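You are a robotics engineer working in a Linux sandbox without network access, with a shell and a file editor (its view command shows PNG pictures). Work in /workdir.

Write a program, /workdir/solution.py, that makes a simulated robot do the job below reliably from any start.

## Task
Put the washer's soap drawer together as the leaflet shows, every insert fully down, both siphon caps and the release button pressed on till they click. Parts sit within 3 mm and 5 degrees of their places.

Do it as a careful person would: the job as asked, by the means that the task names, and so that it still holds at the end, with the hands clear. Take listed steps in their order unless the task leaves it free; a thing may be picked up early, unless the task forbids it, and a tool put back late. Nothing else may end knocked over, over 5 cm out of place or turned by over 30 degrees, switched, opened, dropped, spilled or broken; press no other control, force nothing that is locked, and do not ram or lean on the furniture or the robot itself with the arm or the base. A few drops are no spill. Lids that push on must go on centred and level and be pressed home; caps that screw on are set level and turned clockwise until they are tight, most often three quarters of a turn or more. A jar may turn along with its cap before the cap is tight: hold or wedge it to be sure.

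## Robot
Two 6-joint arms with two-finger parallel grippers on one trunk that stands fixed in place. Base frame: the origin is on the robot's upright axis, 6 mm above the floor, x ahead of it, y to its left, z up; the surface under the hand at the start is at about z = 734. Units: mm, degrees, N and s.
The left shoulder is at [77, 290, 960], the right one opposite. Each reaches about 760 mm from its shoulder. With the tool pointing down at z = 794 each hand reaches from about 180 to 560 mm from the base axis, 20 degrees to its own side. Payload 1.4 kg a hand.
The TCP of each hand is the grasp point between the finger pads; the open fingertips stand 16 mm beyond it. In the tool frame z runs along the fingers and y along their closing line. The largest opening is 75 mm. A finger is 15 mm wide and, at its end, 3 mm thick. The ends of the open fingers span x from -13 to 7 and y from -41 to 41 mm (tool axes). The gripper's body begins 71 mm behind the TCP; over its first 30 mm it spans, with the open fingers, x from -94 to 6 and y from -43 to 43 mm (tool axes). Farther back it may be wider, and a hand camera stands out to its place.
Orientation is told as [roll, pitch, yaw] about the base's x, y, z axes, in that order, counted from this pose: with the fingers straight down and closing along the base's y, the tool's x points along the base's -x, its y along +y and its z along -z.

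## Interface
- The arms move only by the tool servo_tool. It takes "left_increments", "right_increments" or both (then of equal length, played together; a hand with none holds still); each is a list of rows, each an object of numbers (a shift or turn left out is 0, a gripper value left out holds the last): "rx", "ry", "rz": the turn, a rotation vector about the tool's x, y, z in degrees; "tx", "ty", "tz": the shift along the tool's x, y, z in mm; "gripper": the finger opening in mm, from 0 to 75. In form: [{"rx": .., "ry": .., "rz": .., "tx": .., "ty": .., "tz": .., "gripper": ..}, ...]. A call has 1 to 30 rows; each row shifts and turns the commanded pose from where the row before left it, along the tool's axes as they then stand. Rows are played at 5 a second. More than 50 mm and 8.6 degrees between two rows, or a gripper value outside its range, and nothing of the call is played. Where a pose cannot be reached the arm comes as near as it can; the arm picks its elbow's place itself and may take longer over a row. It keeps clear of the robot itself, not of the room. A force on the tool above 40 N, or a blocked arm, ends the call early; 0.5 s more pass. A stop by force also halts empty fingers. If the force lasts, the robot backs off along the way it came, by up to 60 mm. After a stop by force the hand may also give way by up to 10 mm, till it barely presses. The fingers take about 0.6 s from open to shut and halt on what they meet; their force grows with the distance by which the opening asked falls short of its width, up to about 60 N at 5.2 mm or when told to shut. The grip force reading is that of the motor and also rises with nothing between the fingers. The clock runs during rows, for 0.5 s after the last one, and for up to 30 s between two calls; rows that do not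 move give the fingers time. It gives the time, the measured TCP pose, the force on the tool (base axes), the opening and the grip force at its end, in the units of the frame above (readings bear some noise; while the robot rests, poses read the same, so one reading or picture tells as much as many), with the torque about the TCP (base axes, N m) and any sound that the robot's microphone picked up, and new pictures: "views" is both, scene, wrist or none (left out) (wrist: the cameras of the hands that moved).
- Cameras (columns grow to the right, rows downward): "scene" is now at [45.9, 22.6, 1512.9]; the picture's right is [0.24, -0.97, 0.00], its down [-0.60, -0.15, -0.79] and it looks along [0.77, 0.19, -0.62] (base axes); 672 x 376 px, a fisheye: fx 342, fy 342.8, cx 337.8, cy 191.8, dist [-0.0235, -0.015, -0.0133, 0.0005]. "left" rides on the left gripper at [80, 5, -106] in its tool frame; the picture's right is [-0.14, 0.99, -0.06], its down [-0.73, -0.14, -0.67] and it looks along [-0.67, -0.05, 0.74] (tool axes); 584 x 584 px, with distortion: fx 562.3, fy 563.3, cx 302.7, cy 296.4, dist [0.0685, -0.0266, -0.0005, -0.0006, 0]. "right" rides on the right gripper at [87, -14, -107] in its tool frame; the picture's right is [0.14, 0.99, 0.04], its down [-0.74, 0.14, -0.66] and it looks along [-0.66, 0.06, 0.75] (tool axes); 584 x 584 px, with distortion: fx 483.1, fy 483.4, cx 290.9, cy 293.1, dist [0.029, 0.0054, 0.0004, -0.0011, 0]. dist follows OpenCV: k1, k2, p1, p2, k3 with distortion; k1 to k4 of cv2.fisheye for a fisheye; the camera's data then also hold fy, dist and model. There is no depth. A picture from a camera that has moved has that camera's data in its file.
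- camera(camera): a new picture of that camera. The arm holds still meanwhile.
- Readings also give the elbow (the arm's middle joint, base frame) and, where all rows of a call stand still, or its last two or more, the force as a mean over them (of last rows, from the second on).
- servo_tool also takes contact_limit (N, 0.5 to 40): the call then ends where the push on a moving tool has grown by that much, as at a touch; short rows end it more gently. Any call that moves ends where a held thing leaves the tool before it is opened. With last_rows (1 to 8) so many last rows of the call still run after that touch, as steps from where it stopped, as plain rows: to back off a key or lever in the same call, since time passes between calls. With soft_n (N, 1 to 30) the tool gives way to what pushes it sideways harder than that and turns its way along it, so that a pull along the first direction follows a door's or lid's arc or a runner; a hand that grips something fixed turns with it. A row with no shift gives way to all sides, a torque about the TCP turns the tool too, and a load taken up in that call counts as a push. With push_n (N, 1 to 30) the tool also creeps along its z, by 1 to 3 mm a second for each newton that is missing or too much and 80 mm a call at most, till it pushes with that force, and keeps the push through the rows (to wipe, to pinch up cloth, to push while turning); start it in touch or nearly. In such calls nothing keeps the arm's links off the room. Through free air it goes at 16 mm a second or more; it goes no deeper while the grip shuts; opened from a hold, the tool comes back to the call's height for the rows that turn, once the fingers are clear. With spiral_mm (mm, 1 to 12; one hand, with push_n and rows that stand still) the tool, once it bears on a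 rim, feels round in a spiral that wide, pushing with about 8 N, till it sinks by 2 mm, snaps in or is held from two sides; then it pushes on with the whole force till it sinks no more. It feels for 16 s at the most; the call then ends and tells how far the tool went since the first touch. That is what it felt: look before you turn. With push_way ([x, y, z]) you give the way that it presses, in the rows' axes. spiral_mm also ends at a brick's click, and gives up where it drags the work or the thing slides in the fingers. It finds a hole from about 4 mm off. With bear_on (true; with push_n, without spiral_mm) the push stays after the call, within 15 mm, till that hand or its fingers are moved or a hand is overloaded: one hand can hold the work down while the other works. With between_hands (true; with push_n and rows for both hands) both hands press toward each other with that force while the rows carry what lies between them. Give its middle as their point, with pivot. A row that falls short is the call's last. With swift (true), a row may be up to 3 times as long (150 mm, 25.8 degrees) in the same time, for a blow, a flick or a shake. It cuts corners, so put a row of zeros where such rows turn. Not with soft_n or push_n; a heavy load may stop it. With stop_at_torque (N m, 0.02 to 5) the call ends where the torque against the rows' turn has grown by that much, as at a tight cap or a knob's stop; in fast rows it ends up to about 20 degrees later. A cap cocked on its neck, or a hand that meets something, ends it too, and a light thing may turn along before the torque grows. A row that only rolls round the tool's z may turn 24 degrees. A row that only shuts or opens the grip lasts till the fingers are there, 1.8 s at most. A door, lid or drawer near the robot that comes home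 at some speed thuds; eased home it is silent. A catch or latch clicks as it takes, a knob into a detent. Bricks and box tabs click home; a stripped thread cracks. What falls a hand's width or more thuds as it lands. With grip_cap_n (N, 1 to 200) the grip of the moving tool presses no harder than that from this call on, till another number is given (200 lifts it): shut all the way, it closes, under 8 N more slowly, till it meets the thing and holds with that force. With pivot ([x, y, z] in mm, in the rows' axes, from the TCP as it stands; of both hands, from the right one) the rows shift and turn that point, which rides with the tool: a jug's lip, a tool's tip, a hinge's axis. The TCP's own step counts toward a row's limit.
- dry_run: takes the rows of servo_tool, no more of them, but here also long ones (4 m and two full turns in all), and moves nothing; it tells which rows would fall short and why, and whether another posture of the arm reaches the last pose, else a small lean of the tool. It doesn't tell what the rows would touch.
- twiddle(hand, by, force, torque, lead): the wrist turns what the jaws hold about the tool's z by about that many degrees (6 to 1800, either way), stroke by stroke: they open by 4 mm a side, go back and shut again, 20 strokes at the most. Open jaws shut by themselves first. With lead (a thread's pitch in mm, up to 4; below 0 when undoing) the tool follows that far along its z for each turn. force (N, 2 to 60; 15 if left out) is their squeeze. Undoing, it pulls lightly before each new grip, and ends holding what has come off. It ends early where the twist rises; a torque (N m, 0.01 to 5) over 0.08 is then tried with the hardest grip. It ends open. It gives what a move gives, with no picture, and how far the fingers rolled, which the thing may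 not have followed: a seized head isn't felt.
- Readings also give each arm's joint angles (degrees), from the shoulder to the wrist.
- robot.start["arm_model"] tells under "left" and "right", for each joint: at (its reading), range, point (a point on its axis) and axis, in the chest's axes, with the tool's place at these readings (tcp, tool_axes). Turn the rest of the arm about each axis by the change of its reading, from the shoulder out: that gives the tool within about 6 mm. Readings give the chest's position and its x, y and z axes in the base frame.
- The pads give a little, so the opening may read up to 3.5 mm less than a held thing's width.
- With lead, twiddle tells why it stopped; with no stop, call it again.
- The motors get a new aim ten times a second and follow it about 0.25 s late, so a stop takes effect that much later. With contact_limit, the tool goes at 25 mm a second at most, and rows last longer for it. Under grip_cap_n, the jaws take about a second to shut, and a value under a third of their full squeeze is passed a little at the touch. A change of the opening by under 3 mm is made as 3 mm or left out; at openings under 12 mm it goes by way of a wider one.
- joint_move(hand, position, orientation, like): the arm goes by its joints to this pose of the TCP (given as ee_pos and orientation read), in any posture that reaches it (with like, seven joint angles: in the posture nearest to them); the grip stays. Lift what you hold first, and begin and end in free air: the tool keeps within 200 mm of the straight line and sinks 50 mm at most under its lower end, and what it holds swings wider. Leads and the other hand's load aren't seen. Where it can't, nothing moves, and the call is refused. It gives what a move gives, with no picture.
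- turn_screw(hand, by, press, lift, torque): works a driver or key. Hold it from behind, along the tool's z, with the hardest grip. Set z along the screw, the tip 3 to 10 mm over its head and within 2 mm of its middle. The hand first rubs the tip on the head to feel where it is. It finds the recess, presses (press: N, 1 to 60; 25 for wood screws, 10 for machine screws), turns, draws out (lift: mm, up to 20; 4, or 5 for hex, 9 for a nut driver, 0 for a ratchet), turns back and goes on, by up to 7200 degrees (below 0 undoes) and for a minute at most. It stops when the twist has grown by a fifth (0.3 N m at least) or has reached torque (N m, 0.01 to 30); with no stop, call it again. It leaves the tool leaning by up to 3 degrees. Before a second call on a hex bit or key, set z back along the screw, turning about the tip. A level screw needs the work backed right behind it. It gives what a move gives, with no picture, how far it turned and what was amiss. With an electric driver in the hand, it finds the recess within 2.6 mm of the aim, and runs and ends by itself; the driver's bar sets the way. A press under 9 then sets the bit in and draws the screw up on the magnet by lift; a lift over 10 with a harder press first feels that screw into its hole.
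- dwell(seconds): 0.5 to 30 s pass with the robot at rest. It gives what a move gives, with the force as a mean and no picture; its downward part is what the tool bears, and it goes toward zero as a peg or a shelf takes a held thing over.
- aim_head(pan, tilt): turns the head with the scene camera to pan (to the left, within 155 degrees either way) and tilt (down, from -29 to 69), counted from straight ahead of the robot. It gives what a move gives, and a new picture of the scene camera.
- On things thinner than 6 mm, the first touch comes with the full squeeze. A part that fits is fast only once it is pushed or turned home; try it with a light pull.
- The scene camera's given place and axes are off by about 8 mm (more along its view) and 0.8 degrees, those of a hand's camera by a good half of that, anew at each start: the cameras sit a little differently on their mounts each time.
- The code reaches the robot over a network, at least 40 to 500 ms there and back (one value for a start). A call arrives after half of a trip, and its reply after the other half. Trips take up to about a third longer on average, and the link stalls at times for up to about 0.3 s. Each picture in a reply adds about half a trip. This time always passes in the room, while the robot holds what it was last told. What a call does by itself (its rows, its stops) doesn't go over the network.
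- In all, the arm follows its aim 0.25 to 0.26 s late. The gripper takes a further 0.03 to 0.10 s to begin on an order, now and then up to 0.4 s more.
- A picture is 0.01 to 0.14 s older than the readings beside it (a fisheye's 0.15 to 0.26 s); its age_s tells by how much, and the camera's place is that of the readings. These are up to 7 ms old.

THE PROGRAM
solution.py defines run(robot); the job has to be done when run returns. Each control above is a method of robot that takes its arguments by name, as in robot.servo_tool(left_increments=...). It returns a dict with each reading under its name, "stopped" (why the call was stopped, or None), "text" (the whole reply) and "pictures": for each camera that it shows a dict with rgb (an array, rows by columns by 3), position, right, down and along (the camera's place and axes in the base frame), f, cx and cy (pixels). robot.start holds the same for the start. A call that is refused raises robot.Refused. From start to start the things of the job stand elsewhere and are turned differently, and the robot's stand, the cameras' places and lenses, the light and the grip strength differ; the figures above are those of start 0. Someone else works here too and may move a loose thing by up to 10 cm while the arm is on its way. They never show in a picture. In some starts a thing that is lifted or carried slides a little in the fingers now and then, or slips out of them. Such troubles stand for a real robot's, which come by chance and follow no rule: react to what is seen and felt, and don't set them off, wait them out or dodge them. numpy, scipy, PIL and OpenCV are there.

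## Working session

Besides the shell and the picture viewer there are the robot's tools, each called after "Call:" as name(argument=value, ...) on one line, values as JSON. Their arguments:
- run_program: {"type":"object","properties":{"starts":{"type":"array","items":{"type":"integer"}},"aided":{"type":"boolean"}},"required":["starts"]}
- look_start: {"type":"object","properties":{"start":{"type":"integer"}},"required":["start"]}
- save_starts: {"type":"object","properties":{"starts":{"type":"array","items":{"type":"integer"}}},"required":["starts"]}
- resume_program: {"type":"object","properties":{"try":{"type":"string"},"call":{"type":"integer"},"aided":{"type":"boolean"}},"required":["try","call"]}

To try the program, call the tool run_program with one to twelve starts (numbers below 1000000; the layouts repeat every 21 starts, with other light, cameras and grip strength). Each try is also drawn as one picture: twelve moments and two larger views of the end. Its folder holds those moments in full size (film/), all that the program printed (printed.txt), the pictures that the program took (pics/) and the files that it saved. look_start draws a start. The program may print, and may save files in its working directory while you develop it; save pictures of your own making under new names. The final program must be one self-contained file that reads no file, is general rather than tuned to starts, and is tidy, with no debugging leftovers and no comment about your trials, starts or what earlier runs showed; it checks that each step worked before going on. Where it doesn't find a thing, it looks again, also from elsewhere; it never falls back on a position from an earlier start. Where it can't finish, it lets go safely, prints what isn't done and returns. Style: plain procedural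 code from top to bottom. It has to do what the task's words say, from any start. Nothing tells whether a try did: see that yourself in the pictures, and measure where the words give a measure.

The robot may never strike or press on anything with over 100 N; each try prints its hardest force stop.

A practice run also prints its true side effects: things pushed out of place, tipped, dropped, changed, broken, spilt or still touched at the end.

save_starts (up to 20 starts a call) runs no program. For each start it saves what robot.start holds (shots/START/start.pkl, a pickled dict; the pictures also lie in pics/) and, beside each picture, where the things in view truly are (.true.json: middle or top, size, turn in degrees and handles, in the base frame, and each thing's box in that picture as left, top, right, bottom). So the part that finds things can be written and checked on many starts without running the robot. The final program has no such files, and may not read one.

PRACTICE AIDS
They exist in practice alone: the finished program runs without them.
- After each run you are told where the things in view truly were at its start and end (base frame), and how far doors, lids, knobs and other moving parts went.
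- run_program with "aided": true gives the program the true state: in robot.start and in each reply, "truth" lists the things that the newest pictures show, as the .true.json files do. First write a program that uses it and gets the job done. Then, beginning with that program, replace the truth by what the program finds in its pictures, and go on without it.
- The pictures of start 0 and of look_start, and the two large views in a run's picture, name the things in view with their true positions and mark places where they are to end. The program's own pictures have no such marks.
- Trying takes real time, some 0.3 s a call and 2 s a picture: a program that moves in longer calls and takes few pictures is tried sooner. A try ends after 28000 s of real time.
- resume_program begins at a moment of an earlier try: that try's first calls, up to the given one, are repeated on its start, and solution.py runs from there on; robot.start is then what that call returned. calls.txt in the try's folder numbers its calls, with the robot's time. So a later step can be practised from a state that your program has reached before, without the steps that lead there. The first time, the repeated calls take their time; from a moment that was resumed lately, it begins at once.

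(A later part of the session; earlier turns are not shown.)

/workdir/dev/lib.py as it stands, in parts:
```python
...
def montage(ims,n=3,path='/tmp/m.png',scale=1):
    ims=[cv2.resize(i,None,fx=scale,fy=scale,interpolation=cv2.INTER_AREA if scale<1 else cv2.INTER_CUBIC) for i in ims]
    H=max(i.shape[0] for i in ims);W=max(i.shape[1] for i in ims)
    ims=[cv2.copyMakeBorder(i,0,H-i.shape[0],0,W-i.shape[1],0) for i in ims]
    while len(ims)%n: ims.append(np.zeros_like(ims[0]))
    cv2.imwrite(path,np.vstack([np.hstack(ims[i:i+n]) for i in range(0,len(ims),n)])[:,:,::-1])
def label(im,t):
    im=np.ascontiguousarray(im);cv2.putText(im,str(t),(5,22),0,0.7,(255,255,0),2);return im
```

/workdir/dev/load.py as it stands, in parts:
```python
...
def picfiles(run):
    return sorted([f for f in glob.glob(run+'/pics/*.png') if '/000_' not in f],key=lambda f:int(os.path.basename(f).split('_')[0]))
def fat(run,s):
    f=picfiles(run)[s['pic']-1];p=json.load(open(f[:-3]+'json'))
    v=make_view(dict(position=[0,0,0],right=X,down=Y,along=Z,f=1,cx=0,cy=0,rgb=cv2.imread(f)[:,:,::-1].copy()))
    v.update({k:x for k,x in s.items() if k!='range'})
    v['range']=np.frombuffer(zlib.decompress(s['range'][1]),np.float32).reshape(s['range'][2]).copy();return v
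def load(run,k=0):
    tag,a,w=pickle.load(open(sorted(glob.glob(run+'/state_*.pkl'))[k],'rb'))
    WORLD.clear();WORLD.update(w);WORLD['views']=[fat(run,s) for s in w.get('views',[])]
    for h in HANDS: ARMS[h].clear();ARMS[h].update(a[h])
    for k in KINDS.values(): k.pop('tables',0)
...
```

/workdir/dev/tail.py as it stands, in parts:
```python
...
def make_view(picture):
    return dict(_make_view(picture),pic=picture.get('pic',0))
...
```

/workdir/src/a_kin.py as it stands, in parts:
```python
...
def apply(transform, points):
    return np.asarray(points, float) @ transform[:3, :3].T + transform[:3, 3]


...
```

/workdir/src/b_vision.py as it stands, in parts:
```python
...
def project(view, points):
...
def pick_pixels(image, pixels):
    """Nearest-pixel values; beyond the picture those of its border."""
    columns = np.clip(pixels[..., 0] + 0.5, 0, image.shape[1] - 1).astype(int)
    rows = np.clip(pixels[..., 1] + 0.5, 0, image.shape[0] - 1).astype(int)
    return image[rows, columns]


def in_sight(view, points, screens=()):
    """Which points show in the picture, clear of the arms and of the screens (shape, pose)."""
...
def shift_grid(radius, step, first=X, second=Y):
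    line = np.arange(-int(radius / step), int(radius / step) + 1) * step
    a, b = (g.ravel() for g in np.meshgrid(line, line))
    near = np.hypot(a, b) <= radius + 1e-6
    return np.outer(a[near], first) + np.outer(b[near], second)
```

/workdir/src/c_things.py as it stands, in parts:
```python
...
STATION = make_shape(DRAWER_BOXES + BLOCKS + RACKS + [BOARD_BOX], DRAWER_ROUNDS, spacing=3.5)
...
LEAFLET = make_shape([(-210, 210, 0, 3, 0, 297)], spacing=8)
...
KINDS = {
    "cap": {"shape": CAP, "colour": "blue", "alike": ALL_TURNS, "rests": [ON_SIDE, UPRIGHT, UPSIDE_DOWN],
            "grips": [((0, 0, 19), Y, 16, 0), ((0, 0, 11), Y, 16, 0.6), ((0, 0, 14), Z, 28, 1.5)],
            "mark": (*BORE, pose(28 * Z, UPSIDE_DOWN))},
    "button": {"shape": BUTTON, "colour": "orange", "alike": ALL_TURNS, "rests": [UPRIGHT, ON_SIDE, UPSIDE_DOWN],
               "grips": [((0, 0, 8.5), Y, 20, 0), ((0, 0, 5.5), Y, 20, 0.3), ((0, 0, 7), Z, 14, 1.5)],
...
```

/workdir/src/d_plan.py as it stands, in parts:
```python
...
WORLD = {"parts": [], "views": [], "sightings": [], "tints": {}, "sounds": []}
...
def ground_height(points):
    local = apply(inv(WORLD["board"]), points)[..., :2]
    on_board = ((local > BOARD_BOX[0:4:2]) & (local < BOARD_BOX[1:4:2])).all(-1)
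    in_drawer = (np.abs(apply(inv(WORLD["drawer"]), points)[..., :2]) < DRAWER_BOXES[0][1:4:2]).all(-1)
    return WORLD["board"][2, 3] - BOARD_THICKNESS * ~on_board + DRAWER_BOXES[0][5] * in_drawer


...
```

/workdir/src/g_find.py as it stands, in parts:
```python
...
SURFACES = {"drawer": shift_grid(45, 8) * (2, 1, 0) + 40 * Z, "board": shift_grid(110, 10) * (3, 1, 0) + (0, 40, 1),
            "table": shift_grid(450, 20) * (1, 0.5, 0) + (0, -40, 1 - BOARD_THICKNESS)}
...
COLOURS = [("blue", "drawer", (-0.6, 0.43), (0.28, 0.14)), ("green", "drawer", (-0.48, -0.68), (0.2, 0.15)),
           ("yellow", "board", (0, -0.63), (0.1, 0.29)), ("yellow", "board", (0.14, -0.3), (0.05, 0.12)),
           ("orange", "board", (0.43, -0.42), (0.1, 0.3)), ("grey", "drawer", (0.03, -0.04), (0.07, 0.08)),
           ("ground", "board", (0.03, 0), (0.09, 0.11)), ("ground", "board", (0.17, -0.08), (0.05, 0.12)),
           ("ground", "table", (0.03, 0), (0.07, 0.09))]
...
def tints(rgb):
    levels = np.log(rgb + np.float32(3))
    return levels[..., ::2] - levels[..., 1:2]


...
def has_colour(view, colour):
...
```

```bash
cd /workdir && awk '{split($1,a,"/"); if (a[1]+0>=444 && a[1]+0<=600) print}' runs/034_start4019/log.txt | grep -v registered | cut -c1-180 | head -60; cat src/g_find.py
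```

```text
444/91 inspect panel 0.73 [ 0.7 -0.1 -0.4  0.  -0.1 -0.3]
444/91    end 1 0.45 0.6
444/91   plan cost 8.02
444/91 PLAN front panel panel left False False 40.0 [-25, -25] [589.6 146.4 751.4] [ 336.1 -136.5  739.4]
446/92 take panel 0.82 189 [-0.9  0.1 -0.1 -0.2 -0.1  0.1]
447/92   descend [-0.2 -2.3 -0.5] 0
450/92 gripped 13.3 [ 0.5 -0.7  0.8  0.8 -0.1 -0.1]
452/92 lift [-1.4  1.7 -3.2]
455/93 in hand 1 0.7 167 [ 1.2 -0.  -0.1 -0.  -0.7 -0. ]
458/93 down [-3.3 -0.1 -0.2  0.1  0.2 -0.4] [-3.6  4.4  3.6]
462/93 checkpoint front panel
465/94    spot panel [ 365.  -175.   739.4] [0] 0.18 0.22
465/94    spot panel [ 345.  -100.   739.4] [0] 0.16 0.21
465/94    spot panel [315.  -30.  739.4] [0] 0.2 0.27
465/94 inspect panel 0.36 [-0.7 -1.6 -1.6  0.2 -0.3  0. ]
465/94    end 1 0.57 0.64
467/95    spot panel [ 355.  -175.   739.4] [0 1] 0.11 0.15
467/95    spot panel [ 315.  -110.   739.4] [0 1] 0.22 0.39
467/95    spot panel [ 425.  -205.   751.4] [0] 0.2 0.22
467/95    end 1 0.57 0.65
467/95 inspect panel 0.34 [-1.7 -0.1  1.6  0.1 -0.4 -0.4]
467/95    end 1 0.57 0.65
469/96    spot panel [ 360.  -175.   739.4] [2 0 1] 0.19 0.34
469/96    spot panel [ 320.  -110.   739.4] [0 2 1] 0.22 0.41
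469/96    spot panel [ 430.  -205.   751.4] [0 2] 0.08 0.09
469/96    end 1 0.56 0.65
469/96    end 1 0.54 0.63
469/96 inspect panel 0.35 [ 0.2  0.1  0.3  0.  -0.5 -0. ]
469/96    end 1 0.56 0.65
469/96    end 1 0.54 0.63
469/96 TROUBLE the panel is not where it should be
469/96 checkpoint front panel
472/97 overview [ 1.9  0.4 -1.4 -0.3]
474/98    spot panel [ 340.  -145.   739.4] [1 0] 0.46 0.5
476/99    spot panel [ 355.  -160.   739.4] [0] 0.21 0.36
476/99    spot panel [325.  -90.  739.4] [0] 0.19 0.34
476/99    spot panel [ 420.  -200.   739.4] [0] 0.44 0.57
476/99 inspect panel 0.48 [-1.8  1.5  2.2 -0.3  0.3 -0.2]
476/99    end 1 0.49 0.62
478/100    spot panel [ 355.  -150.   739.4] [1 0] 0.18 0.49
478/100    spot panel [315.  -85.  739.4] [0 1] 0.11 0.31
478/100    spot panel [170.  -35.  739.4] [1] 0.5 0.5
478/100 inspect panel 0.5 [  7.7 200.1  96.2 -18.1  90.8 -28.5]
480/101    spot panel [170.  -25.  739.4] [2 1] 0.33 0.33
480/101    spot panel [ 355.  -150.   739.4] [1 0] 0.18 0.49
480/101    spot panel [170.   55.  739.4] [2] 0.25 0.25
480/101    end 1 0.63 0.9
480/101 inspect panel 0.33 [  1.8   8.1   8.4 178.4 -21.4  -0. ]
482/102    spot panel [ 340.  -145.   739.4] [2 1 0] 0.41 0.45
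482/102    spot panel [300.  -80.  739.4] [2 0 1] 0.36 0.42
482/102    spot panel [ 370.  -215.   739.4] [2 1 0] 0.3 0.37
484/103    spot panel [ 365.  -170.   739.4] [0] 0.15 0.32
484/103    spot panel [ 335.  -100.   739.4] [0] 0.17 0.3
484/103    spot panel [ 430.  -210.   751.4] [0] 0.17 0.17
484/103 inspect panel 0.34 [-7.1 -1.1 -1.  -2.9  5.5 -0.2]
484/103    end 1 0.54 0.64
486/104    spot panel [ 350.  -170.   739.4] [0 1] 0.14 0.22
486/104    spot panel [ 310.  -105.   739.4] [0 1] 0.28 0.39
486/104    spot panel [ 415.  -210.   739.4] [0] 0.22 0.36
486/104    end 1 0.31 0.98
# ---------------------------------------------------------------------------
# Finding the parts: roughly by their colours, exactly by their edges
# ---------------------------------------------------------------------------
# A tint is log(red / green) and log(blue / green). Each camera learns those of three surfaces at these points.
SURFACES = {"drawer": shift_grid(45, 8) * (2, 1, 0) + 40 * Z, "board": shift_grid(110, 10) * (3, 1, 0) + (0, 40, 1),
            "table": shift_grid(450, 20) * (1, 0.5, 0) + (0, -40, 1 - BOARD_THICKNESS)}
# Each colour with the surface that it is told against, its tint from there, and its spread.
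COLOURS = [("blue", "drawer", (-0.6, 0.43), (0.28, 0.14)), ("green", "drawer", (-0.48, -0.68), (0.2, 0.15)),
           ("yellow", "board", (0, -0.63), (0.1, 0.29)), ("yellow", "board", (0.14, -0.3), (0.05, 0.12)),
           ("orange", "board", (0.43, -0.42), (0.1, 0.3)), ("grey", "drawer", (0.03, -0.04), (0.07, 0.08)),
           ("ground", "board", (0.03, 0), (0.09, 0.11)), ("ground", "board", (0.17, -0.08), (0.05, 0.12)),
           ("ground", "table", (0.03, 0), (0.07, 0.09))]
# The merits of a fit that may show a part, and of one that clearly does.
FAINT, CLEAR = 0.33, 0.44


def tints(rgb):
    levels = np.log(rgb + np.float32(3))
    return levels[..., ::2] - levels[..., 1:2]


def learn_tints(views):
    screens = [(STATION, WORLD["board"])]
    for surface, points in SURFACES.items():
        points = apply(WORLD["board"], points)
        for camera in {view["camera"] for view in views}:
            pixels = [pick_pixels(view["rgb"], project(view, points[in_sight(view, points, screens)]))
                      for view in views if view["camera"] == camera]
            WORLD["tints"][camera, surface] = np.median(tints(np.vstack(pixels)), 0)


def has_colour(view, colour):
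    if "colours" not in view:
        seen, misfits = tints(view["rgb"]), []
        for _, surface, tint, spread in COLOURS:
            off = (seen - np.float32(WORLD["tints"][view["camera"], surface] + tint)) / np.float32(spread)
            misfits.append(off[..., 0] ** 2 + off[..., 1] ** 2 + 2 * float(np.log(spread).sum()))
        view["colours"] = np.argmin(misfits, 0).astype(np.uint8)
    return np.array([entry[0] == colour for entry in COLOURS])[view["colours"]]


def covered(view, shape, place):
    """The pixels that a shape covers, with a margin."""
    mask, points = np.zeros(view["range"].shape, np.uint8), apply(place, shape["points"])
    points = points[apply(inv(view["pose"]), points)[:, 2] > 20]
    if len(points):
        cv2.fillConvexPoly(mask, cv2.convexHull(project(view, points).astype(np.int32)), 1)
    return cv2.dilate(mask, np.ones((3, 3), np.uint8), iterations=1 if view["fisheye"] else 4) > 0


def beyond_table(view):
    """The pixels that show the room round the table."""
    top = cv2.erode(has_colour(view, "ground").astype(np.uint8), np.ones((5, 5), np.uint8))
    patches = [patch for patch in cv2.findContours(top, cv2.RETR_EXTERNAL, cv2.CHAIN_APPROX_SIMPLE)[0]
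               if cv2.contourArea(patch) > 0.01 * top.size]
    return cv2.fillConvexPoly(top * 0, cv2.convexHull(np.vstack(patches)), 1) == 0 if patches else top < 0


def votes(view, part, place=None):
    """For each pixel 1 if it may show the part, -1 if it does not, and 0 if something known is in the way.
    With the part's rough pose, only what stands before it is in the way."""
    kind = KINDS[part["kind"]]
    matching, unknown = has_colour(view, kind["colour"]), view["range"] < FAR
    if place is None:
        unknown |= covered(view, LEAFLET, WORLD["leaflet"]) | beyond_table(view)
        unknown |= covered(view, LEAFLET_FOOT, WORLD["leaflet"] @ pose(rotation=turn(X * LEAFLET_LEAN)))
    known = [(DRAWER, WORLD["drawer"], "grey")] + [(KINDS[other["kind"]]["shape"], other["pose"], KINDS[other["kind"]]["colour"])
                                                   for other in others_than(part)]
    for shape, where, colour in known:
        before = place is None or blocked(shape, apply(inv(where), view["pose"][:3, 3]),
                                          apply(inv(where) @ place, kind["shape"]["filling"])).any()
        unknown |= covered(view, shape, where) & np.where(matching, colour == kind["colour"], before)
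    return cv2.GaussianBlur(np.where(unknown, 0, np.where(matching, 1, -1)).astype(np.float32), (0, 0), 1)


def singled_out(view, part, ballot):
    """A view with the votes for a part, and with only the edges next to that part's colour."""
    near = cv2.dilate(has_colour(view, KINDS[part["kind"]]["colour"]).astype(np.uint8), np.ones((9, 9), np.uint8))
    weight = (0.05 + 0.95 * cv2.GaussianBlur(near.astype(np.float32), (0, 0), 1))[..., None]
    return dict(edged(view, weight), ballot=ballot)


def likely_spots(part, views, ballots, count):
    """Points above the ground that have the part's colour in all views, the best first."""
    shape = KINDS[part["kind"]]["shape"]
    grid = np.stack(np.meshgrid(np.arange(170, 800, 5.0), np.arange(-600, 600, 5.0), [0.0], indexing="ij"), -1)[:, :, 0]
    grid[..., 2] = ground_height(grid)
    layers = [sum(pick_pixels(ballot, project(view, grid + height * Z)) for view, ballot in zip(views, ballots))
              for height in np.arange(5, shape["size"][2], 15)]
    merit, spots = ndimage.gaussian_filter(np.square(np.maximum(layers, 0)).sum(0), norm(shape["size"]) / 25), []
    for _, place in part.get("doubtful", ()):
        merit[norm((grid - apply(place, shape["middle"]))[..., :2], axis=-1) < 0.4 * norm(shape["size"]) + 10] = 0
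    for _ in range(count):
        if merit.max() > 0.01:
            spots.append(grid.reshape(-1, 3)[merit.argmax()])
            merit[norm(grid - spots[-1], axis=-1) < 0.4 * norm(shape["size"]) + 10] = 0
    return spots


def magnification(view, point):
    return view["focal"][0] / norm(view["pose"][:3, 3] - point)


def best_shift(shape, place, shifts, views, reluctance=0.0):
    """The best agreement of edges and colour over these shifts of a pose, and the pose that has it."""
    filling, scores = apply(place, shape["filling"][:30]) + shifts[:, None], -reluctance * norm(shifts, axis=1)
    for view in views:
        blur = 2.5 * max(magnification(view, place[:3, 3]), 1.3)
        blur = view["blur"] if abs((view["blur"] or 0) - blur) < 1.5 else int(blur + 0.5)
        scores += (score_shifts(view, shape, place, shifts, blur, 70)
                   + 0.4 * pick_pixels(view["ballot"], project(view, filling)).mean(1))
    return scores.max(), shifted(place, shifts[scores.argmax()])


def colour_share(part, place, views, screens):
    """How much of a part at this pose has the part's colour, where it is in sight."""
    kind, hits = KINDS[part["kind"]], []
    points = apply(place, kind["shape"]["filling"])
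    for view in views:
        hits += list(pick_pixels(has_colour(view, kind["colour"]), project(view, points[in_sight(view, points, screens)])))
    return np.sum(hits) / (len(hits) + 1)


def fit_part(part, views, place, belief, reaches=(7, 5, 3, 2, 1.5), expected=None, pivot=None):
    """An edge fit of a part, with a merit that also counts its colour; less so where it is expected, as sheen pales it."""
    screens = screens_for(part)
    fit = fit_edges(views, KINDS[part["kind"]]["shape"], place, belief, reaches, screens, expected, pivot)
    fit["merit"] = fit["score"] * np.interp(colour_share(part, fit["pose"], views, screens), (0, 0.85),
                                            (0 if expected is None else 0.7, 1))
    return fit


def leaning_guess(shape, place, views):
    """Tip a pose about, step by step, while that improves it."""
    shifts = np.vstack([shift_grid(5, 2.5) + height * Z for height in (-5, -2.5, 0, 2.5, 5)])
    score = -np.inf
    for angle in (10, 10, 10, 5, 5, 2.5):
        for axis in (X, -X, Y, -Y, Z, -Z):
            guess = best_shift(shape, nudged(place, np.r_[0, 0, 0, angle * axis], apply(place, shape["middle"])), shifts, views)
            score, place = max((score, place), guess, key=lambda choice: choice[0])
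    return place


def fit_on_ground(part, views, place, belief):
    """A fit of a part whose merit is less if it lies in the ground or in a rack, or hovers."""
    fit, shape = fit_part(part, views, place, belief), KINDS[part["kind"]]["shape"]
    on_board = inv(WORLD["board"]) @ fit["pose"]
    gap = box_distance(GROUND["boxes"], apply(on_board, shape["points"])).min()
    buried = inside(FIXTURES, apply(on_board, shape["filling"])).mean()
    fit["merit"] *= np.interp(gap, (-6, -3, 5, 15), (0.75, 1, 1, 0.85)) * np.interp(buried, (0.15, 0.4), (1, 0.5))
    return fit


def pose_near(part, spot, views):
    """The best fit of a part that lies about this spot in any way."""
    kind = KINDS[part["kind"]]
    shape, size = kind["shape"], norm(kind["shape"]["size"])
    shifts, firsts, seconds = shift_grid(8 + size / 6, 1.5 + size / 60), [], []
    for rest in kind["rests"]:
        span = 360 // len(kind["alike"]) if abs(rest[2, 2]) > 0.9 else 360
        guesses = [best_shift(shape, resting(shape, spot, turn(Z * yaw) @ rest), shifts, views)
                   for yaw in np.arange(0, span, 15 if size < 50 else 7.5 if rest is UPRIGHT else 12)]
        guesses.sort(key=lambda guess: -guess[0])
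        firsts.append(guesses[0][1])
        seconds += [guess for _, guess in guesses if norm(turn_vector(guess @ inv(firsts[-1]))) > 25][:1]
    fits = [fit_on_ground(part, views, guess, trust([5, 5, 1, 0.3, 0.3, 8])) for guess in firsts + seconds]
    best = max(fits, key=lambda fit: fit["merit"])
    for guess in firsts if best["merit"] < 0.55 else ():
        fit = fit_on_ground(part, views, leaning_guess(shape, guess, views), trust([4] * 6))
        best = fit if fit["merit"] > best["merit"] + 0.06 else best
    return best


def right_way_round(part, place, views, evidence=0.0):
    """A part's pose with its dark mark on the side where the views show it, and how sure that is."""
    if "mark" not in KINDS[part["kind"]]:
        return place, np.inf
    mark, around, inward, shade, turn_over = KINDS[part["kind"]]["mark"]
    for sign, side in ((1, place), (-1, place @ turn_over)):
        for view in views:
            sight = apply(side, np.mean(mark, 0)) - view["pose"][:3, 3]
            facing = unit(sight) @ side[:3, :3] @ inward
            if facing * 9 * view["focal"][0] / norm(sight) > 5 and in_sight(view, apply(side, mark), screens_for(part)).all():
                exact = fit_part(part, [edged(view)], side, trust([2, 2, 2, 0.1, 0.1, 0.1]), (3, 2))["pose"]
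                dark, light = (np.median(pick_pixels(view["rgb"], project(view, apply(exact, points))).mean(-1))
                               for points in (mark, around))
                log("   end", sign, facing, dark / (light + 1))
                evidence += sign * facing * np.clip((shade - dark / (light + 1)) / (0.6 - 0.6 * shade), -1.2, 2)
    return place if evidence >= 0 else place @ turn_over, abs(evidence)


def locate(part, views):
    """Search these views for a part. Gives the best fit, or None."""
    ballots, best = [votes(view, part) for view in views], None
    for spot in likely_spots(part, views, ballots, 3 + len(views) // 6):
        near = spot + shift_grid(20, 10) + 15 * Z
        sharpness = [in_sight(view, near, screens_for(part)).mean() ** 2 * magnification(view, spot) for view in views]
        some = [index for index in np.argsort(sharpness)[::-1][:3] if sharpness[index] > 0.05]
        if some:
            fit = pose_near(part, spot, [singled_out(views[index], part, ballots[index]) for index in some])
            log("   spot", part["kind"], spot, np.array(some), fit["merit"], fit["score"])
            best = fit if best is None or fit["merit"] > best["merit"] else best
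            if best["merit"] > CLEAR:
                break
    if best is None or best["merit"] < 0.2:
        return None
    best["pose"], best["sureness"] = right_way_round(part, best["pose"], views)
    return best


def is_located(part, views):
    """Whether these views show a part; if so, its pose is noted."""
    fit = locate(part, views)
    if fit and fit["merit"] > FAINT:
        part.update(pose=fit["pose"], sureness=fit["sureness"], merit=fit["merit"])
    return part["pose"] is not None


def track(part, views, place, belief, shifts, turns=((0, 0, 0),), pivot=None):
    """Fit a part that is near this pose, by about one of the shifts and turns."""
    shape, views = KINDS[part["kind"]]["shape"], [singled_out(view, part, votes(view, part, place)) for view in views]
    pivot = apply(place, shape["middle"]) if pivot is None else pivot
    guesses = [best_shift(shape, nudged(place, np.r_[0, 0, 0, angles], pivot), shifts, views, 0.005) for angles in turns]
    guesses.sort(key=lambda guess: -guess[0])
    fits = [fit_part(part, views, guess, belief, expected=place, pivot=pivot) for _, guess in guesses[:2] + [(0, place)]]
    fit = max(fits, key=lambda choice: choice["merit"] - 0.005 * norm(difference(choice["pose"], place, pivot)[:3]))
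    keep("track", part["kind"], views, fit, place, belief, shifts, turns, pivot, WORLD["parts"], WORLD["drawer"])
    return fit


def track_lying(part, views, height_doubt):
    """Fit a part that lies about where it was seen last. The flatter the view, the more a miss is put down to height."""
    tilted = np.abs(part["pose"][2, :3]).max() < 0.995 and abs(part["pose"][2, 2]) > 0.1
    sight = unit((views[-1]["pose"] - part["pose"])[:3, 3])
    plane = turn_onto(Z, sight + max(12 * sight[2] - 4, 0.15) * Z)
    belief = trust([4, 4, height_doubt] + [3 if tilted else 0.2] * 2 + [5])
    belief[:3, :3] = plane @ belief[:3, :3] @ plane.T
    return track(part, views, part["pose"], belief, shift_grid(12, 1.2, *plane.T[:2]), np.outer((-6, 0, 6), Z))


def mend(view, place, found):
    """Mend the poses of a hand's view and of its arm, knowing the true place of a thing that the view has at found."""
    arm, tool = ARMS[view["camera"]], model_tool(view["camera"], view["q"])
    view["pose"] = place @ inv(found) @ view["pose"]
    arm["mend"] = tool[:3, 3], difference(view["pose"] @ inv(arm["mount"]), tool, tool[:3, 3])


def shapes_in_hands():
    return [(KINDS[arm["held"]["kind"]]["shape"], tool_now(hand) @ arm["held"]["in_hand"])
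            for hand, arm in ARMS.items() if arm["held"]]


def registered(view):
    """A hand's view, its pose mended by what it shows of the drawer and the board."""
    pivot = at_height(view, view["centre"] * (1, 0.6), WORLD["board"][2, 3])[0]
    fit = fit_edges([edged(view)], STATION, WORLD["board"], trust([2] * 3 + [0.3] * 3), (7, 5, 3, 2, 1.5),
                    shapes_besides() + shapes_in_hands(), pivot=pivot)
    log("  registered", fit["score"], fit["count"], difference(fit["pose"], WORLD["board"], pivot))
    if fit["score"] > 0.5 and fit["count"] > 100:
        mend(view, WORLD["board"], fit["pose"])
    return view


def best_look(robot, target, azimuths, distance, elevation, screens):
    """Look at a point with the hand that can do it best."""
    choices = {hand: view_joints(hand, target, azimuths, distance, elevation, 80, screens=screens) for hand in HANDS}
    hand = min(HANDS, key=lambda hand: choices[hand][1] + norm(tool_now(hand)[:3, 3] - target) / 600)
    travel(robot, hand, choices[hand][0], WIDE_OPEN)
    return registered(hand_view(robot, hand))


def inspect(robot, part):
    """Look closely at a part whose pose is known roughly. Tells whether it is there."""
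    shape, views, enough = KINDS[part["kind"]]["shape"], [], FAINT if part.get("faint") else CLEAR
    azimuths, elevation = range(0, 360, 15), 58
    if part["pose"][2, 2] > 0.9 and shape["size"][0] < 0.2 * shape["size"][1]:
        azimuths, elevation = azimuth_of(part["pose"][:3, 0]) + np.array([-30, 0, 30, 150, 180, 210]), 50
    for _ in range(3):
        if part["sureness"] < 1 and abs(part["pose"][2, 2]) < 0.5:
            azimuths, elevation = azimuth_of(part["pose"][:3, 2]) + np.array([0, 180]) + (0, 25, -25)[len(views)], 45
        views.append(best_look(robot, apply(part["pose"], shape["middle"]), azimuths, 170 + norm(shape["size"]) / 2,
                               elevation, screens_for(part)))
        fit = track_lying(part, views, 0.7)
        if fit["merit"] < 0.5:
            fit = max([fit, locate(part, views) or fit], key=lambda choice: choice["merit"])
        log("inspect", part["kind"], fit["merit"], difference(fit["pose"], part["pose"], fit["pivot"]))
        part["merit"] = fit["merit"]
        if fit["merit"] > FAINT:
            part["pose"], part["sureness"] = right_way_round(part, fit["pose"], views, part["sureness"] * ("sureness" not in fit))
            if part["sureness"] > 0.5 and fit["merit"] > (enough if len(views) > 1 else 0.5):
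                return True
        azimuths = azimuth_of(views[-1]["pose"][:3, 2]) + np.array([-70, 70])
    return fit["merit"] > enough


def search_for(robot, part):
    """Look for a part where the head sees its colour and where it was last, then all over the board.
    If nothing is clearly the part, what is most like it will do."""
    part.update(doubtful=[], faint=False)
    head, views = overview(robot), []
    spots = likely_spots(part, [head], [votes(head, part)], 3) + [part[key] for key in ("last",) if key in part]
    stops = [(spot, azimuth, 300, 65) for spot in spots for azimuth in (-40, 40)]
    stops += [(apply(WORLD["board"], (*target, 25)), azimuth + 15, distance + 40, elevation + 10)
              for _, target, azimuth, distance, elevation in TOUR]
    for target, azimuth, distance, elevation in stops:
        views = views[-3:] + [best_look(robot, target + 10 * Z, [azimuth], distance, elevation, screens_for(part))]
        if is_located(part, [head] + views):
            if inspect(robot, part):
                part["doubtful"] = []
                return
            part["doubtful"].append((part["merit"], part["pose"]))
            part["pose"] = None
    merit, place = max(part.pop("doubtful"), key=lambda choice: choice[0], default=(0, None))
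    if merit < FAINT:
        raise Trouble(f"the {part['kind']} is not to be found")
    part.update(pose=place, sureness=0, faint=True)


def find_parts(robot):
    """Find all parts in the views of the survey, the larger of each colour first."""
    views = WORLD.pop("views")
    learn_tints(views)
    views = [registered(view) if view["camera"] in HANDS else view for view in views]
    for kind in ("grille", "strainer", "gate", "panel", "divider", "cap", "cap", "button"):
        part = {"kind": kind, "pose": None}
        WORLD["parts"].append(part)
        if not is_located(part, views):
            search_for(robot, part)
    for part in WORLD["parts"]:
        if part["merit"] < CLEAR and not inspect(robot, part):
            part["pose"] = None
            search_for(robot, part)
```

```bash
cd /workdir && cat dev/show.py | head -40; python dev/show.py runs/034_start4019 462 p94 p95 p96 p99; ls runs/034_start4019/pics | sed -n 90,100p
```

```text
"""show.py run call [call...]  : draws kept fits"""
exec(open('/workdir/dev/load.py').read())
run=sys.argv[1] if '/' in sys.argv[1] else sorted(glob.glob('runs/*_start'+sys.argv[1]))[-1];ims=[];CR=int(os.environ.get('C',400));SC=int(os.environ.get('S',1))
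for k in pickle.load(open(run+'/kept.pkl','rb')):
    if k[0]=='track' and str(k[1]) in sys.argv[2:]:
        S=KINDS[k[2]]['shape']
        for s in k[3]: ims.append(label(draw(fat(run,s),[(S,k[4]['pose'])]+[(S,k[5])]*int(os.environ.get('G',1)),SC,CR),'%d %.2f'%(k[1],k[4]['merit'])))
    if k[0]=='drawer' and 'd%d'%k[1] in sys.argv[2:]: ims.append(label(cv2.resize(draw(fat(run,k[2]),[(DRAWER,k[3]['pose'])]),(CR,CR),interpolation=cv2.INTER_AREA),k[1]))
for a in sys.argv[2:]:
    if a[0]=='p': ims.append(label(cv2.resize(bright(cv2.imread(picfiles(run)[int(a[1:])-1])[::-1,::-1,::-1]),(CR,CR),interpolation=cv2.INTER_AREA),a))
montage(ims,min(len(ims),int(os.environ.get('N',4))))
1045_left.png
1047_right.json
1047_right.png
1050_right.json
1050_right.png
1052_right.json
1052_right.png
1054_right.json
1054_right.png
1056_right.json
1056_right.png
```

View /tmp/m.png

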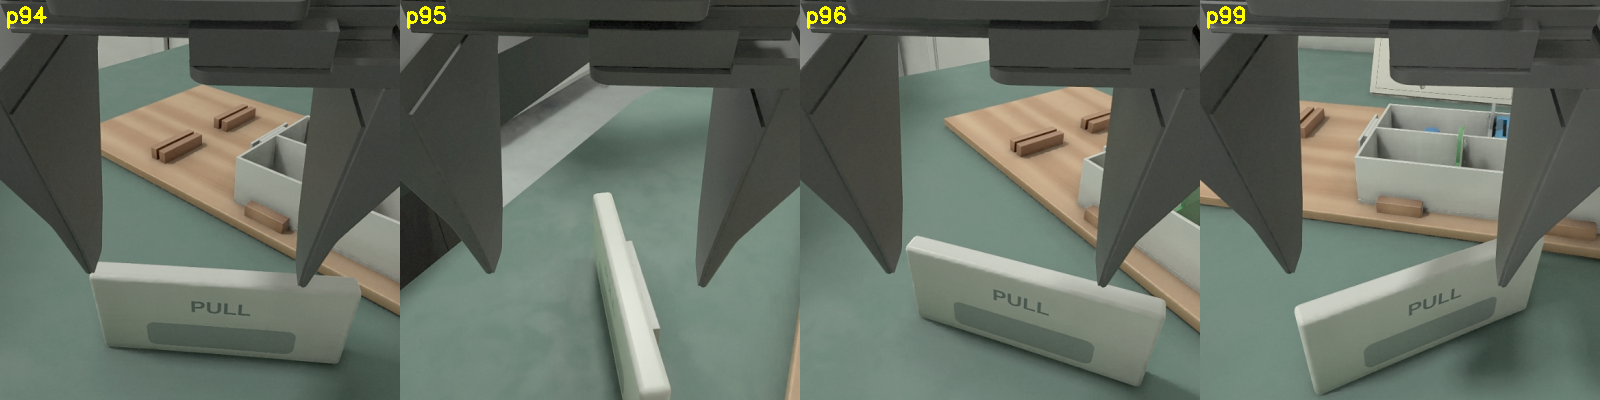

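```bash
cd /workdir && cat dev/load.py; sed -n 1,279p src/b_vision.py | grep -n "def edged" -A28
```

```text
exec(open('/workdir/dev/v.py').read())
import zlib
def log(*a):
    if VERB: print(*[round(float(x),2) if isinstance(x,(float,np.floating)) else x for x in a])
def keep(*a): pass
VERB=1
np.set_printoptions(precision=1,suppress=True,linewidth=200)
def picfiles(run):
    return sorted([f for f in glob.glob(run+'/pics/*.png') if '/000_' not in f],key=lambda f:int(os.path.basename(f).split('_')[0]))
def fat(run,s):
    f=picfiles(run)[s['pic']-1];p=json.load(open(f[:-3]+'json'))
    v=make_view(dict(position=[0,0,0],right=X,down=Y,along=Z,f=1,cx=0,cy=0,rgb=cv2.imread(f)[:,:,::-1].copy()))
    v.update({k:x for k,x in s.items() if k!='range'})
    v['range']=np.frombuffer(zlib.decompress(s['range'][1]),np.float32).reshape(s['range'][2]).copy();return v
def load(run,k=0):
    tag,a,w=pickle.load(open(sorted(glob.glob(run+'/state_*.pkl'))[k],'rb'))
    WORLD.clear();WORLD.update(w);WORLD['views']=[fat(run,s) for s in w.get('views',[])]
    for h in HANDS: ARMS[h].clear();ARMS[h].update(a[h])
    for k in KINDS.values(): k.pop('tables',0)
NAME={'cap':'blue siphon cap','button':'orange release button','divider':'grey divider','gate':'green liquid gate','grille':'blue grille','strainer':'yellow strainer','panel':'front panel'}
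def truths(run):
    T={}
    for r in pickle.load(open(run+'/replies.pkl','rb')):
        for t in r[3].get('truth',[]) or []: T[(t['name'],tuple(np.round(np.array(t.get('centre',t.get('top')))/8)))]=t
    return list(T.values())
def true_parts(run):
    T=truths(run);d=[t for t in T if t['name']=='soap drawer'][0]
    D=pose(d['centre'],turn(Z*d['yaw']))@pose((-11.5,0,-24));M=WORLD['board']@inv(D);out=[]
    for k in NAME:
        for t in T:
            if t['name']==NAME[k]: out.append((k,apply(M,t['centre']),t))
    return out
105:def edged(view, weight=1.0):
106-    """A view with the contrast gradients that finding edges needs."""
107-    smooth = smoothed(view["raw"])
108-    gain = weight / (cv2.GaussianBlur(smooth.mean(-1), (0, 0), 6)[..., None] + 15)
109-    return dict(view, gx=cv2.Sobel(smooth, -1, 1, 0, scale=1 / 8) * gain, gy=cv2.Sobel(smooth, -1, 0, 1, scale=1 / 8) * gain,
110-                blur=None)
111-
112-
113-def project(view, points):
114-    local = (np.asarray(points, float) - view["pose"][:3, 3]) @ view["pose"][:3, :3]
115-    flat = local[..., :2] / np.maximum(local[..., 2:], 1.0)
116-    r2 = (flat ** 2).sum(-1, keepdims=True) + 1e-12
117-    k = view["dist"]
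118-    if view["fisheye"]:
119-        t = np.arctan(np.sqrt(r2))
120-        flat = flat * t * (1 + t ** 2 * (k[0] + t ** 2 * (k[1] + t ** 2 * (k[2] + t ** 2 * k[3])))) / np.sqrt(r2)
121-    else:
122-        r2 = np.minimum(r2, 1.2)
123-        skew = 2 * np.clip(flat, -1, 1) @ k[[3, 2]]
124-        flat = flat * (1 + r2 * (k[0] + r2 * (k[1] + r2 * k[4])) + skew[..., None]) + r2 * k[[3, 2]]
125-    return flat * view["focal"] + view["centre"]
126-
127-
128-def sight_lines(view, pixels):
129-    flat = (np.array(pixels, float).reshape(-1, 1, 2) - view["centre"]) / view["focal"]
130-    undistort = cv2.fisheye.undistortPoints if view["fisheye"] else cv2.undistortPoints
131-    flat = undistort(flat, np.eye(3), view["dist"]).reshape(-1, 2)
132-    return unit(np.c_[flat, np.ones(len(flat))] @ view["pose"][:3, :3].T)
133-
```

```bash
cd /workdir && cat > dev/col.py <<'EOF'
"""col.py run pic... : colour classes"""
exec(open('/workdir/dev/load.py').read())
run=sys.argv[1];load(run,-1);ims=[]
PAL={'blue':(0,0,255),'green':(0,200,0),'yellow':(255,255,0),'orange':(255,120,0),'grey':(220,220,220),'ground':(60,40,20)}
print({k:v.round(2).tolist() for k,v in WORLD['tints'].items()})
for a in sys.argv[2:]:
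    f=picfiles(run)[int(a)-1];cam=f.split('_')[-1][:-4]
    v=make_view(dict(position=[0,0,0],right=X,down=Y,along=Z,f=1,cx=0,cy=0,rgb=cv2.imread(f)[:,:,::-1].copy()));v['camera']=cam
    has_colour(v,'grey')
    im=np.array([PAL[c[0]] if c[1]!='table' else (0,0,0) for c in COLOURS],np.uint8)[v['colours']]
    ims.append(label(cv2.resize(im[::-1,::-1],(400,400),interpolation=cv2.INTER_AREA),a))
    if os.environ.get('PX'):
        for x,y in eval(os.environ['PX']): print(cam,(x,y),tints(v['rgb'])[::-1,::-1][int(y*1.46),int(x*1.46)].round(2).tolist(),v['rgb'][::-1,::-1][int(y*1.46),int(x*1.46)])
montage(ims,min(len(ims),4))
EOF
PX="[(130,300),(130,340),(300,300),(320,350),(220,335),(60,350),(200,230)]" python dev/col.py runs/034_start4019 94 95 96 99 | head -9 | cut -c1-700
```

```text
{('right', 'drawer'): [-0.029999999329447746, -0.10000000149011612], ('left', 'drawer'): [0.009999999776482582, 0.0], ('scene', 'drawer'): [-0.029999999329447746, -0.03999999910593033], ('right', 'board'): [0.25, -0.36000001430511475], ('left', 'board'): [0.25999999046325684, -0.28999999165534973], ('scene', 'board'): [0.20999999344348907, -0.3499999940395355], ('right', 'table'): [-0.25, -0.15000000596046448], ('left', 'table'): [-0.23000000417232513, -0.05000000074505806], ('scene', 'table'): [-0.25999999046325684, -0.05999999865889549]}
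right (130, 300) [-0.14000000059604645, -0.20000000298023224] [64 74 60]
right (130, 340) [-0.18000000715255737, -0.23999999463558197] [48 58 45]
right (300, 300) [-0.10000000149011612, -0.1899999976158142] [70 78 64]
right (320, 350) [-0.10000000149011612, -0.1899999976158142] [54 60 49]
right (220, 335) [-0.20999999344348907, -0.20999999344348907] [36 45 36]
right (60, 350) [-0.30000001192092896, -0.15000000596046448] [60 82 70]
right (200, 230) [-0.30000001192092896, -0.15000000596046448] [59 81 69]
right (130, 300) [-0.25, -0.14000000059604645] [73 95 82]
```

View /tmp/m.png

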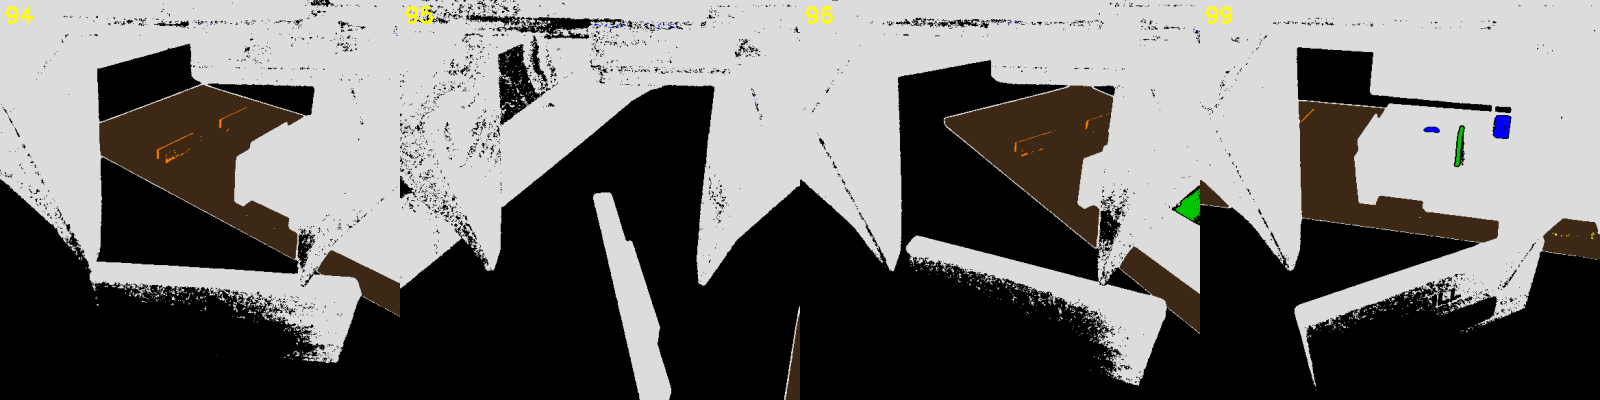

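```bash
cd /workdir && cat > dev/gt.py <<'EOF'
exec(open('/workdir/dev/load.py').read())
np.set_printoptions(precision=2,suppress=True,linewidth=200)
out=[]
for run in sorted(glob.glob('runs/03[0-4]_*')+glob.glob('runs/02[78]_*')):
    try: K=pickle.load(open(run+'/kept.pkl','rb'));load(run,-1)
    except Exception as e: continue
    if not glob.glob(run+'/pics/*.png'): continue
    n=0
    for k in K:
        if k[0]=='track' and k[2] in('panel','divider') and k[4]['pose'][2,3]<WORLD['board'][2,3]-8 and n<1:
            v=fat(run,k[3][-1]);S=KINDS[k[2]]['shape'];P=apply(k[4]['pose'],S['filling'])
            P=P[in_sight(v,P,[])]
            if len(P)<10: continue
            n+=1
            t=tints(pick_pixels(v['rgb'],project(v,P)));T=WORLD['tints'][v['camera'],'table'];D=WORLD['tints'][v['camera'],'drawer']
            G=apply(k[4]['pose'],shift_grid(120,10));G=G[(ground_height(G)<WORLD['board'][2,3]-5)&(G[:,0]>230)];G=G[in_sight(v,G,[(S,k[4]['pose']),(STATION,WORLD['board'])])]
            g=tints(pick_pixels(v['rgb'],project(v,G)))
            print(run[5:],k[1],k[2],v['camera'],'%.2f'%k[4]['merit'],'share %.2f'%pick_pixels(has_colour(v,'grey'),project(v,P)).mean(),'T-D',T-D,'part-D',np.percentile(t-D,[15,50],axis=0).ravel(),'part-T',np.median(t-T,0),'table-T',np.percentile(g-T,[50,90],axis=0).ravel() if len(g) else '')
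            out.append((run,k[1],T,D,t,g))
pickle.dump(out,open('/tmp/gt.pkl','wb'))
EOF
python dev/gt.py
```

```text
Traceback (most recent call last):
  File "/workdir/dev/gt.py", line 15, in <module>
    t=tints(pick_pixels(v['rgb'],project(v,P)));T=WORLD['tints'][v['camera'],'table'];D=WORLD['tints'][v['camera'],'drawer']
                                                  ~~~~~^^^^^^^^^
KeyError: 'tints'
```

```bash
cd /workdir && sed -i "s/    if not glob.glob(run+'\/pics\/\*.png'): continue/    if not glob.glob(run+'\/pics\/*.png') or 'tints' not in WORLD: continue/" dev/gt.py && python dev/gt.py
```

```text
031_start2016 415 panel left 0.76 share 1.00 T-D [-0.29 -0.08] part-D [-0.06 -0.08 -0.03 -0.03] part-T [0.26 0.05] table-T [ 0.   -0.03  0.05  0.01]
031_start2020 567 panel left 0.64 share 1.00 T-D [-0.24 -0.1 ] part-D [-0.03 -0.06 -0.02 -0.02] part-T [0.22 0.08] table-T [-0.01  0.01  0.01  0.03]
031_start2024 432 panel right 0.50 share 0.42 T-D [-0.3  -0.11] part-D [-0.17 -0.1  -0.14 -0.08] part-T [0.16 0.04] table-T [-0.01 -0.    0.02  0.02]
032_start2020 477 panel left 0.63 share 1.00 T-D [-0.23 -0.1 ] part-D [-0.03 -0.05 -0.02 -0.02] part-T [0.22 0.07] table-T [-0.02  0.    0.01  0.03]
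032_start2031 529 panel left 0.76 share 1.00 T-D [-0.38 -0.33] part-D [-0.03 -0.08  0.01 -0.01] part-T [0.39 0.32] table-T [0.01 0.04 0.04 0.07]
032_start3006 583 panel left 0.56 share 1.00 T-D [-0.21 -0.04] part-D [-0.04 -0.05 -0.02 -0.02] part-T [0.2  0.02] table-T [-0.   -0.01  0.02  0.02]
032_start3013 517 panel left 0.59 share 1.00 T-D [-0.24 -0.14] part-D [-0.03 -0.03 -0.02 -0.  ] part-T [0.22 0.14] table-T [-0.01  0.    0.02  0.02]
032_start3017 649 panel right 0.60 share 1.00 T-D [-0.21 -0.16] part-D [ 0.   -0.12  0.04 -0.08] part-T [0.24 0.08] table-T [-0.01 -0.01  0.02  0.02]
034_start4011 394 panel right 0.57 share 1.00 T-D [-0.29 -0.05] part-D [-0.04 -0.08 -0.01 -0.06] part-T [ 0.28 -0.01] table-T [-0.02 -0.    0.03  0.01]
034_start4014 400 panel left 0.64 share 0.93 T-D [-0.24 -0.06] part-D [-0.06 -0.05 -0.03 -0.02] part-T [0.22 0.03] table-T [-0.01 -0.02  0.01 -0.01]
034_start4015 678 panel left 0.62 share 1.00 T-D [-0.3  -0.27] part-D [-0.04 -0.02 -0.02 -0.  ] part-T [0.28 0.27] table-T [-0.01 -0.01  0.02  0.01]
034_start4018 516 panel left 0.70 share 1.00 T-D [-0.28 -0.22] part-D [-0.06 -0.02 -0.02 -0.  ] part-T [0.26 0.21] table-T [-0.01 -0.02  0.01  0.02]
034_start4019 465 panel right 0.36 share 0.38 T-D [-0.23 -0.05] part-D [-0.15 -0.11 -0.09 -0.09] part-T [ 0.13 -0.04] table-T [-0.03  0.01  0.    0.03]
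034_start4021 492 panel left 0.66 share 1.00 T-D [-0.26 -0.2 ] part-D [-0.06 -0.03 -0.05 -0.01] part-T [0.21 0.19] table-T [-0.01  0.01  0.02  0.03]
```

```bash
cd /workdir && cat dev/sv.py; cat dev/v.py | head -20; cat dev/ed.py; ls -d runs/*/pics | wc -l; df -h /workdir | tail -1
```

```text
"""offline replay of the survey (and the finder with F=1)"""
exec(open('/workdir/dev/load.py').read())
def picture(f):
    p=json.load(open(f[:-3]+'json'));p['rgb']=cv2.imread(f)[:,:,::-1].copy();return p
class Fake:
    def camera(s,camera): return {'pictures':{camera:s.pic}}
    def aim_head(s,**k): return {'pictures':{'scene':picture(FILES[0])}}
def look_at(robot,hand,*a):
    r,f=QUEUE[hand].pop(0);note_readings(r);ARMS[hand]['q']=ARMS[hand]['q']+EXTRA[hand];robot.pic=picture(f);return hand_view(robot,hand)
def travel(*a): pass
def search_for(robot,part): print('   SEARCH',part['kind'])
def replay(run):
    global FILES,QUEUE,EXTRA
    EXTRA={h:np.random.randn(6)*(1,.7,.7,2.5,2.5,2.5)*float(os.environ.get('E',0)) for h in HANDS}
    load(run,0);FILES=picfiles(run);R=pickle.load(open(run+'/replies.pkl','rb'));QUEUE={h:[] for h in HANDS};n=0
    for i,r in enumerate(R):
        if r[0] in('camera','aim_head'):
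            if r[0]=='camera' and n<13: QUEUE[FILES[n].split('_')[-1][:-4]].append((R[i-1][3],FILES[n]))
            n+=1
    for h in HANDS: ARMS[h].update(errors=np.zeros(24),offsets=np.zeros(6),mend=(np.zeros(3),np.zeros(6)),held=None,mount=ARMS[h]['fingers']['mount'] if 'fingers' in ARMS[h] else ARMS[h]['given mount'])
    note_readings(R[1][3]);robot=Fake();WORLD.update(parts=[],sightings=[],tints={})
    view,board=head_view(robot);station=np.r_[board[:3,3],azimuth_of(board[:3,0])]
    WORLD.update({"station by head": station}, station=station, board=board, drawer=board)
    WORLD.update(leaflet=find_leaflet(view)["pose"], views=[dict(view, board=inv(view["pose"]) @ board)])
    calibrate();survey(robot);return robot
if __name__=='__main__':
    LOG=[];_log=log
    def log(*a):
        LOG.append(a)
        if os.environ.get('V'): _log(*a)
    for run in sys.argv[1:]:
        if not os.path.exists(run+'/replies.pkl'): continue
        LOG.clear();t=time.time()
        try: robot=replay(run)
        except Trouble as e: print(e);continue
        print(run[5:],' '.join('%.2f'%a[3] for a in LOG if a[0]=='tour'),'%.0fs'%(time.time()-t),ARMS['left']['offsets'],ARMS['right']['offsets'],flush=True)
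        if os.environ.get('F'):
            LOG.clear();find_parts(robot);print('     ',' '.join('%s %.2f'%(a[1][:3],a[4]) for a in LOG if 'spot' in a[0]))
        elif os.environ.get('V'): montage([draw(v,[(STATION,WORLD['board'])]) for v in WORLD['views'][6:12]],3)
        if os.environ.get('F'):
            T=true_parts(run);print('      err',[(p['kind'][:3],round(min(norm((apply(p['pose'],KINDS[p['kind']]['shape']['middle'])-c)[:2]) for k,c,t in T if k==p['kind']))) for p in WORLD['parts'] if p['pose'] is not None and min(norm((apply(p['pose'],KINDS[p['kind']]['shape']['middle'])-c)[:2]) for k,c,t in T if k==p['kind'])>4],flush=True)
import sys,os,time;sys.path.insert(0,'/workdir/dev')
from lib import *
for f in sorted(glob.glob('/workdir/src/*.py')): exec(compile(open(f).read(),f,'exec'))
def draw(view,items,scale=1,crop=None,flip=True):
    im=bright(np.clip(view['rgb'],0,255));im=cv2.resize(im,None,fx=scale,fy=scale,interpolation=cv2.INTER_CUBIC)
    allp=[]
    for k,(shape,place) in enumerate(items):
        own,_=outline(shape,apply(inv(place),view['pose'][:3,3]));P=apply(place,own);px=project(view,P);ok=in_sight(view,P)
        px=(px+.5)*scale-.5;allp.append(px)
        for p in px[ok]: cv2.circle(im,tuple((p*16).round().astype(int)),14 if scale>1 else 8,[(255,0,0),(0,255,0),(255,255,0),(255,0,255),(0,255,255)][k%5],-1,cv2.LINE_AA,4)
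    if crop:
        c=np.clip((allp[0].min(0)+allp[0].max(0))/2-crop/2,0,np.array(im.shape[1::-1])-crop).astype(int);im=im[c[1]:c[1]+crop,c[0]:c[0]+crop]
    return np.ascontiguousarray(im[::-1,::-1] if flip and not view['fisheye'] else im)
def rectify(view,T,o,u,v,w,h,s=5,grid=10):
    a,b=np.meshgrid(np.arange(w*s)/s,np.arange(h*s)/s)
    uv=project(view,apply(T,np.array(o)+a[...,None]*u+b[...,None]*v)).astype(np.float32)
    im=cv2.remap(view['raw'] if 'raw' in view else view['rgb'],uv,None,cv2.INTER_CUBIC).astype(float)
    im=np.clip((im-np.percentile(im,1))*255/(np.percentile(im,99.7)-np.percentile(im,1)),0,255).astype(np.uint8)
    im[::grid*s,::s]=(255,0,0);im[::s,::grid*s]=(255,0,0)
    return im
import re
def sub(f,a,b,n=1):
    p='/workdir/src/'+f;s=open(p).read()
    assert s.count(a)>=1,(f,a)
    assert n!=1 or s.count(a)==1,(f,a,s.count(a))
    open(p,'w').write(s.replace(a,b))
def func(f,name,text):
    p='/workdir/src/'+f;s=open(p).read()
    m=re.search(r'^def '+name+r'\(.*?(?=^\S|\Z)',s,re.S|re.M);assert m,name
    open(p,'w').write(s[:m.start()]+(text.strip('\n')+'\n\n\n' if text.strip() else '')+s[m.end():])
155
/dev/vda        252G  8.8G   73G  11% /
```

```bash
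cd /workdir && cat > dev/gt2.py <<'EOF'
exec(open('/workdir/dev/load.py').read())
np.set_printoptions(precision=2,suppress=True,linewidth=200)
BASE=list(COLOURS);res=[]
VAR=[[],[("grey","table",(0.14,0),(0.04,0.08))],[("grey","table",(0.15,-0.02),(0.04,0.06))]]
for run in sorted(glob.glob('runs/03[0-4]_*')):
    try: load(run,-1)
    except Exception as e: continue
    if 'tints' not in WORLD: continue
    K=pickle.load(open(run+'/kept.pkl','rb'));seen=set();sh=[]
    for k in K:
        if k[0]=='track' and k[3][-1]['pic'] not in seen and len(seen)<12:
            seen.add(k[3][-1]['pic']);v=fat(run,k[3][-1])
            G=apply(WORLD['board'],SURFACES['table']);G=G[(ground_height(G)<WORLD['board'][2,3]-5)&(G[:,0]>230)];G=G[in_sight(v,G,[(STATION,WORLD['board']),(LEAFLET,WORLD['leaflet'])]+[(KINDS[p['kind']]['shape'],p['pose']) for p in k[-2] if p['pose'] is not None])]
            if len(G)<30: continue
            w=dict(camera=v['camera'],rgb=pick_pixels(v['rgb'],project(v,G)));row=[]
            for var in VAR:
                COLOURS[:]=BASE+var;w.pop('colours',0);row.append(has_colour(w,'grey').mean())
            sh.append(row)
    if sh: res.append(np.r_[np.mean(sh,0),np.max(sh,0)]);
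    if sh and res[-1][1]-res[-1][0]>0.04: print(run,res[-1])
print(np.mean(res,0),len(res))
for run,c,T,D,t,g in pickle.load(open('/tmp/gt.pkl','rb')):
    if '4019' in run or '2024' in run:
        load(run,-1)
        for var in VAR:
            COLOURS[:]=BASE+var;w=dict(camera='right',rgb=np.float32(np.c_[np.exp(t[:,0]),np.ones(len(t)),np.exp(t[:,1])]*100-3));print(run,has_colour(w,'grey').mean())
EOF
time python dev/gt2.py
```

```text
runs/031_start2033 [0.   0.06 0.06 0.02 0.17 0.15]
[0.   0.02 0.01 0.01 0.05 0.05] 35
runs/031_start2024 0.4166666666666667
runs/031_start2024 1.0
runs/031_start2024 0.95
runs/034_start4019 0.38333333333333336
runs/034_start4019 0.7833333333333333
runs/034_start4019 0.7833333333333333
real	0m15.382s
user	0m11.902s
sys	0m0.435s
```

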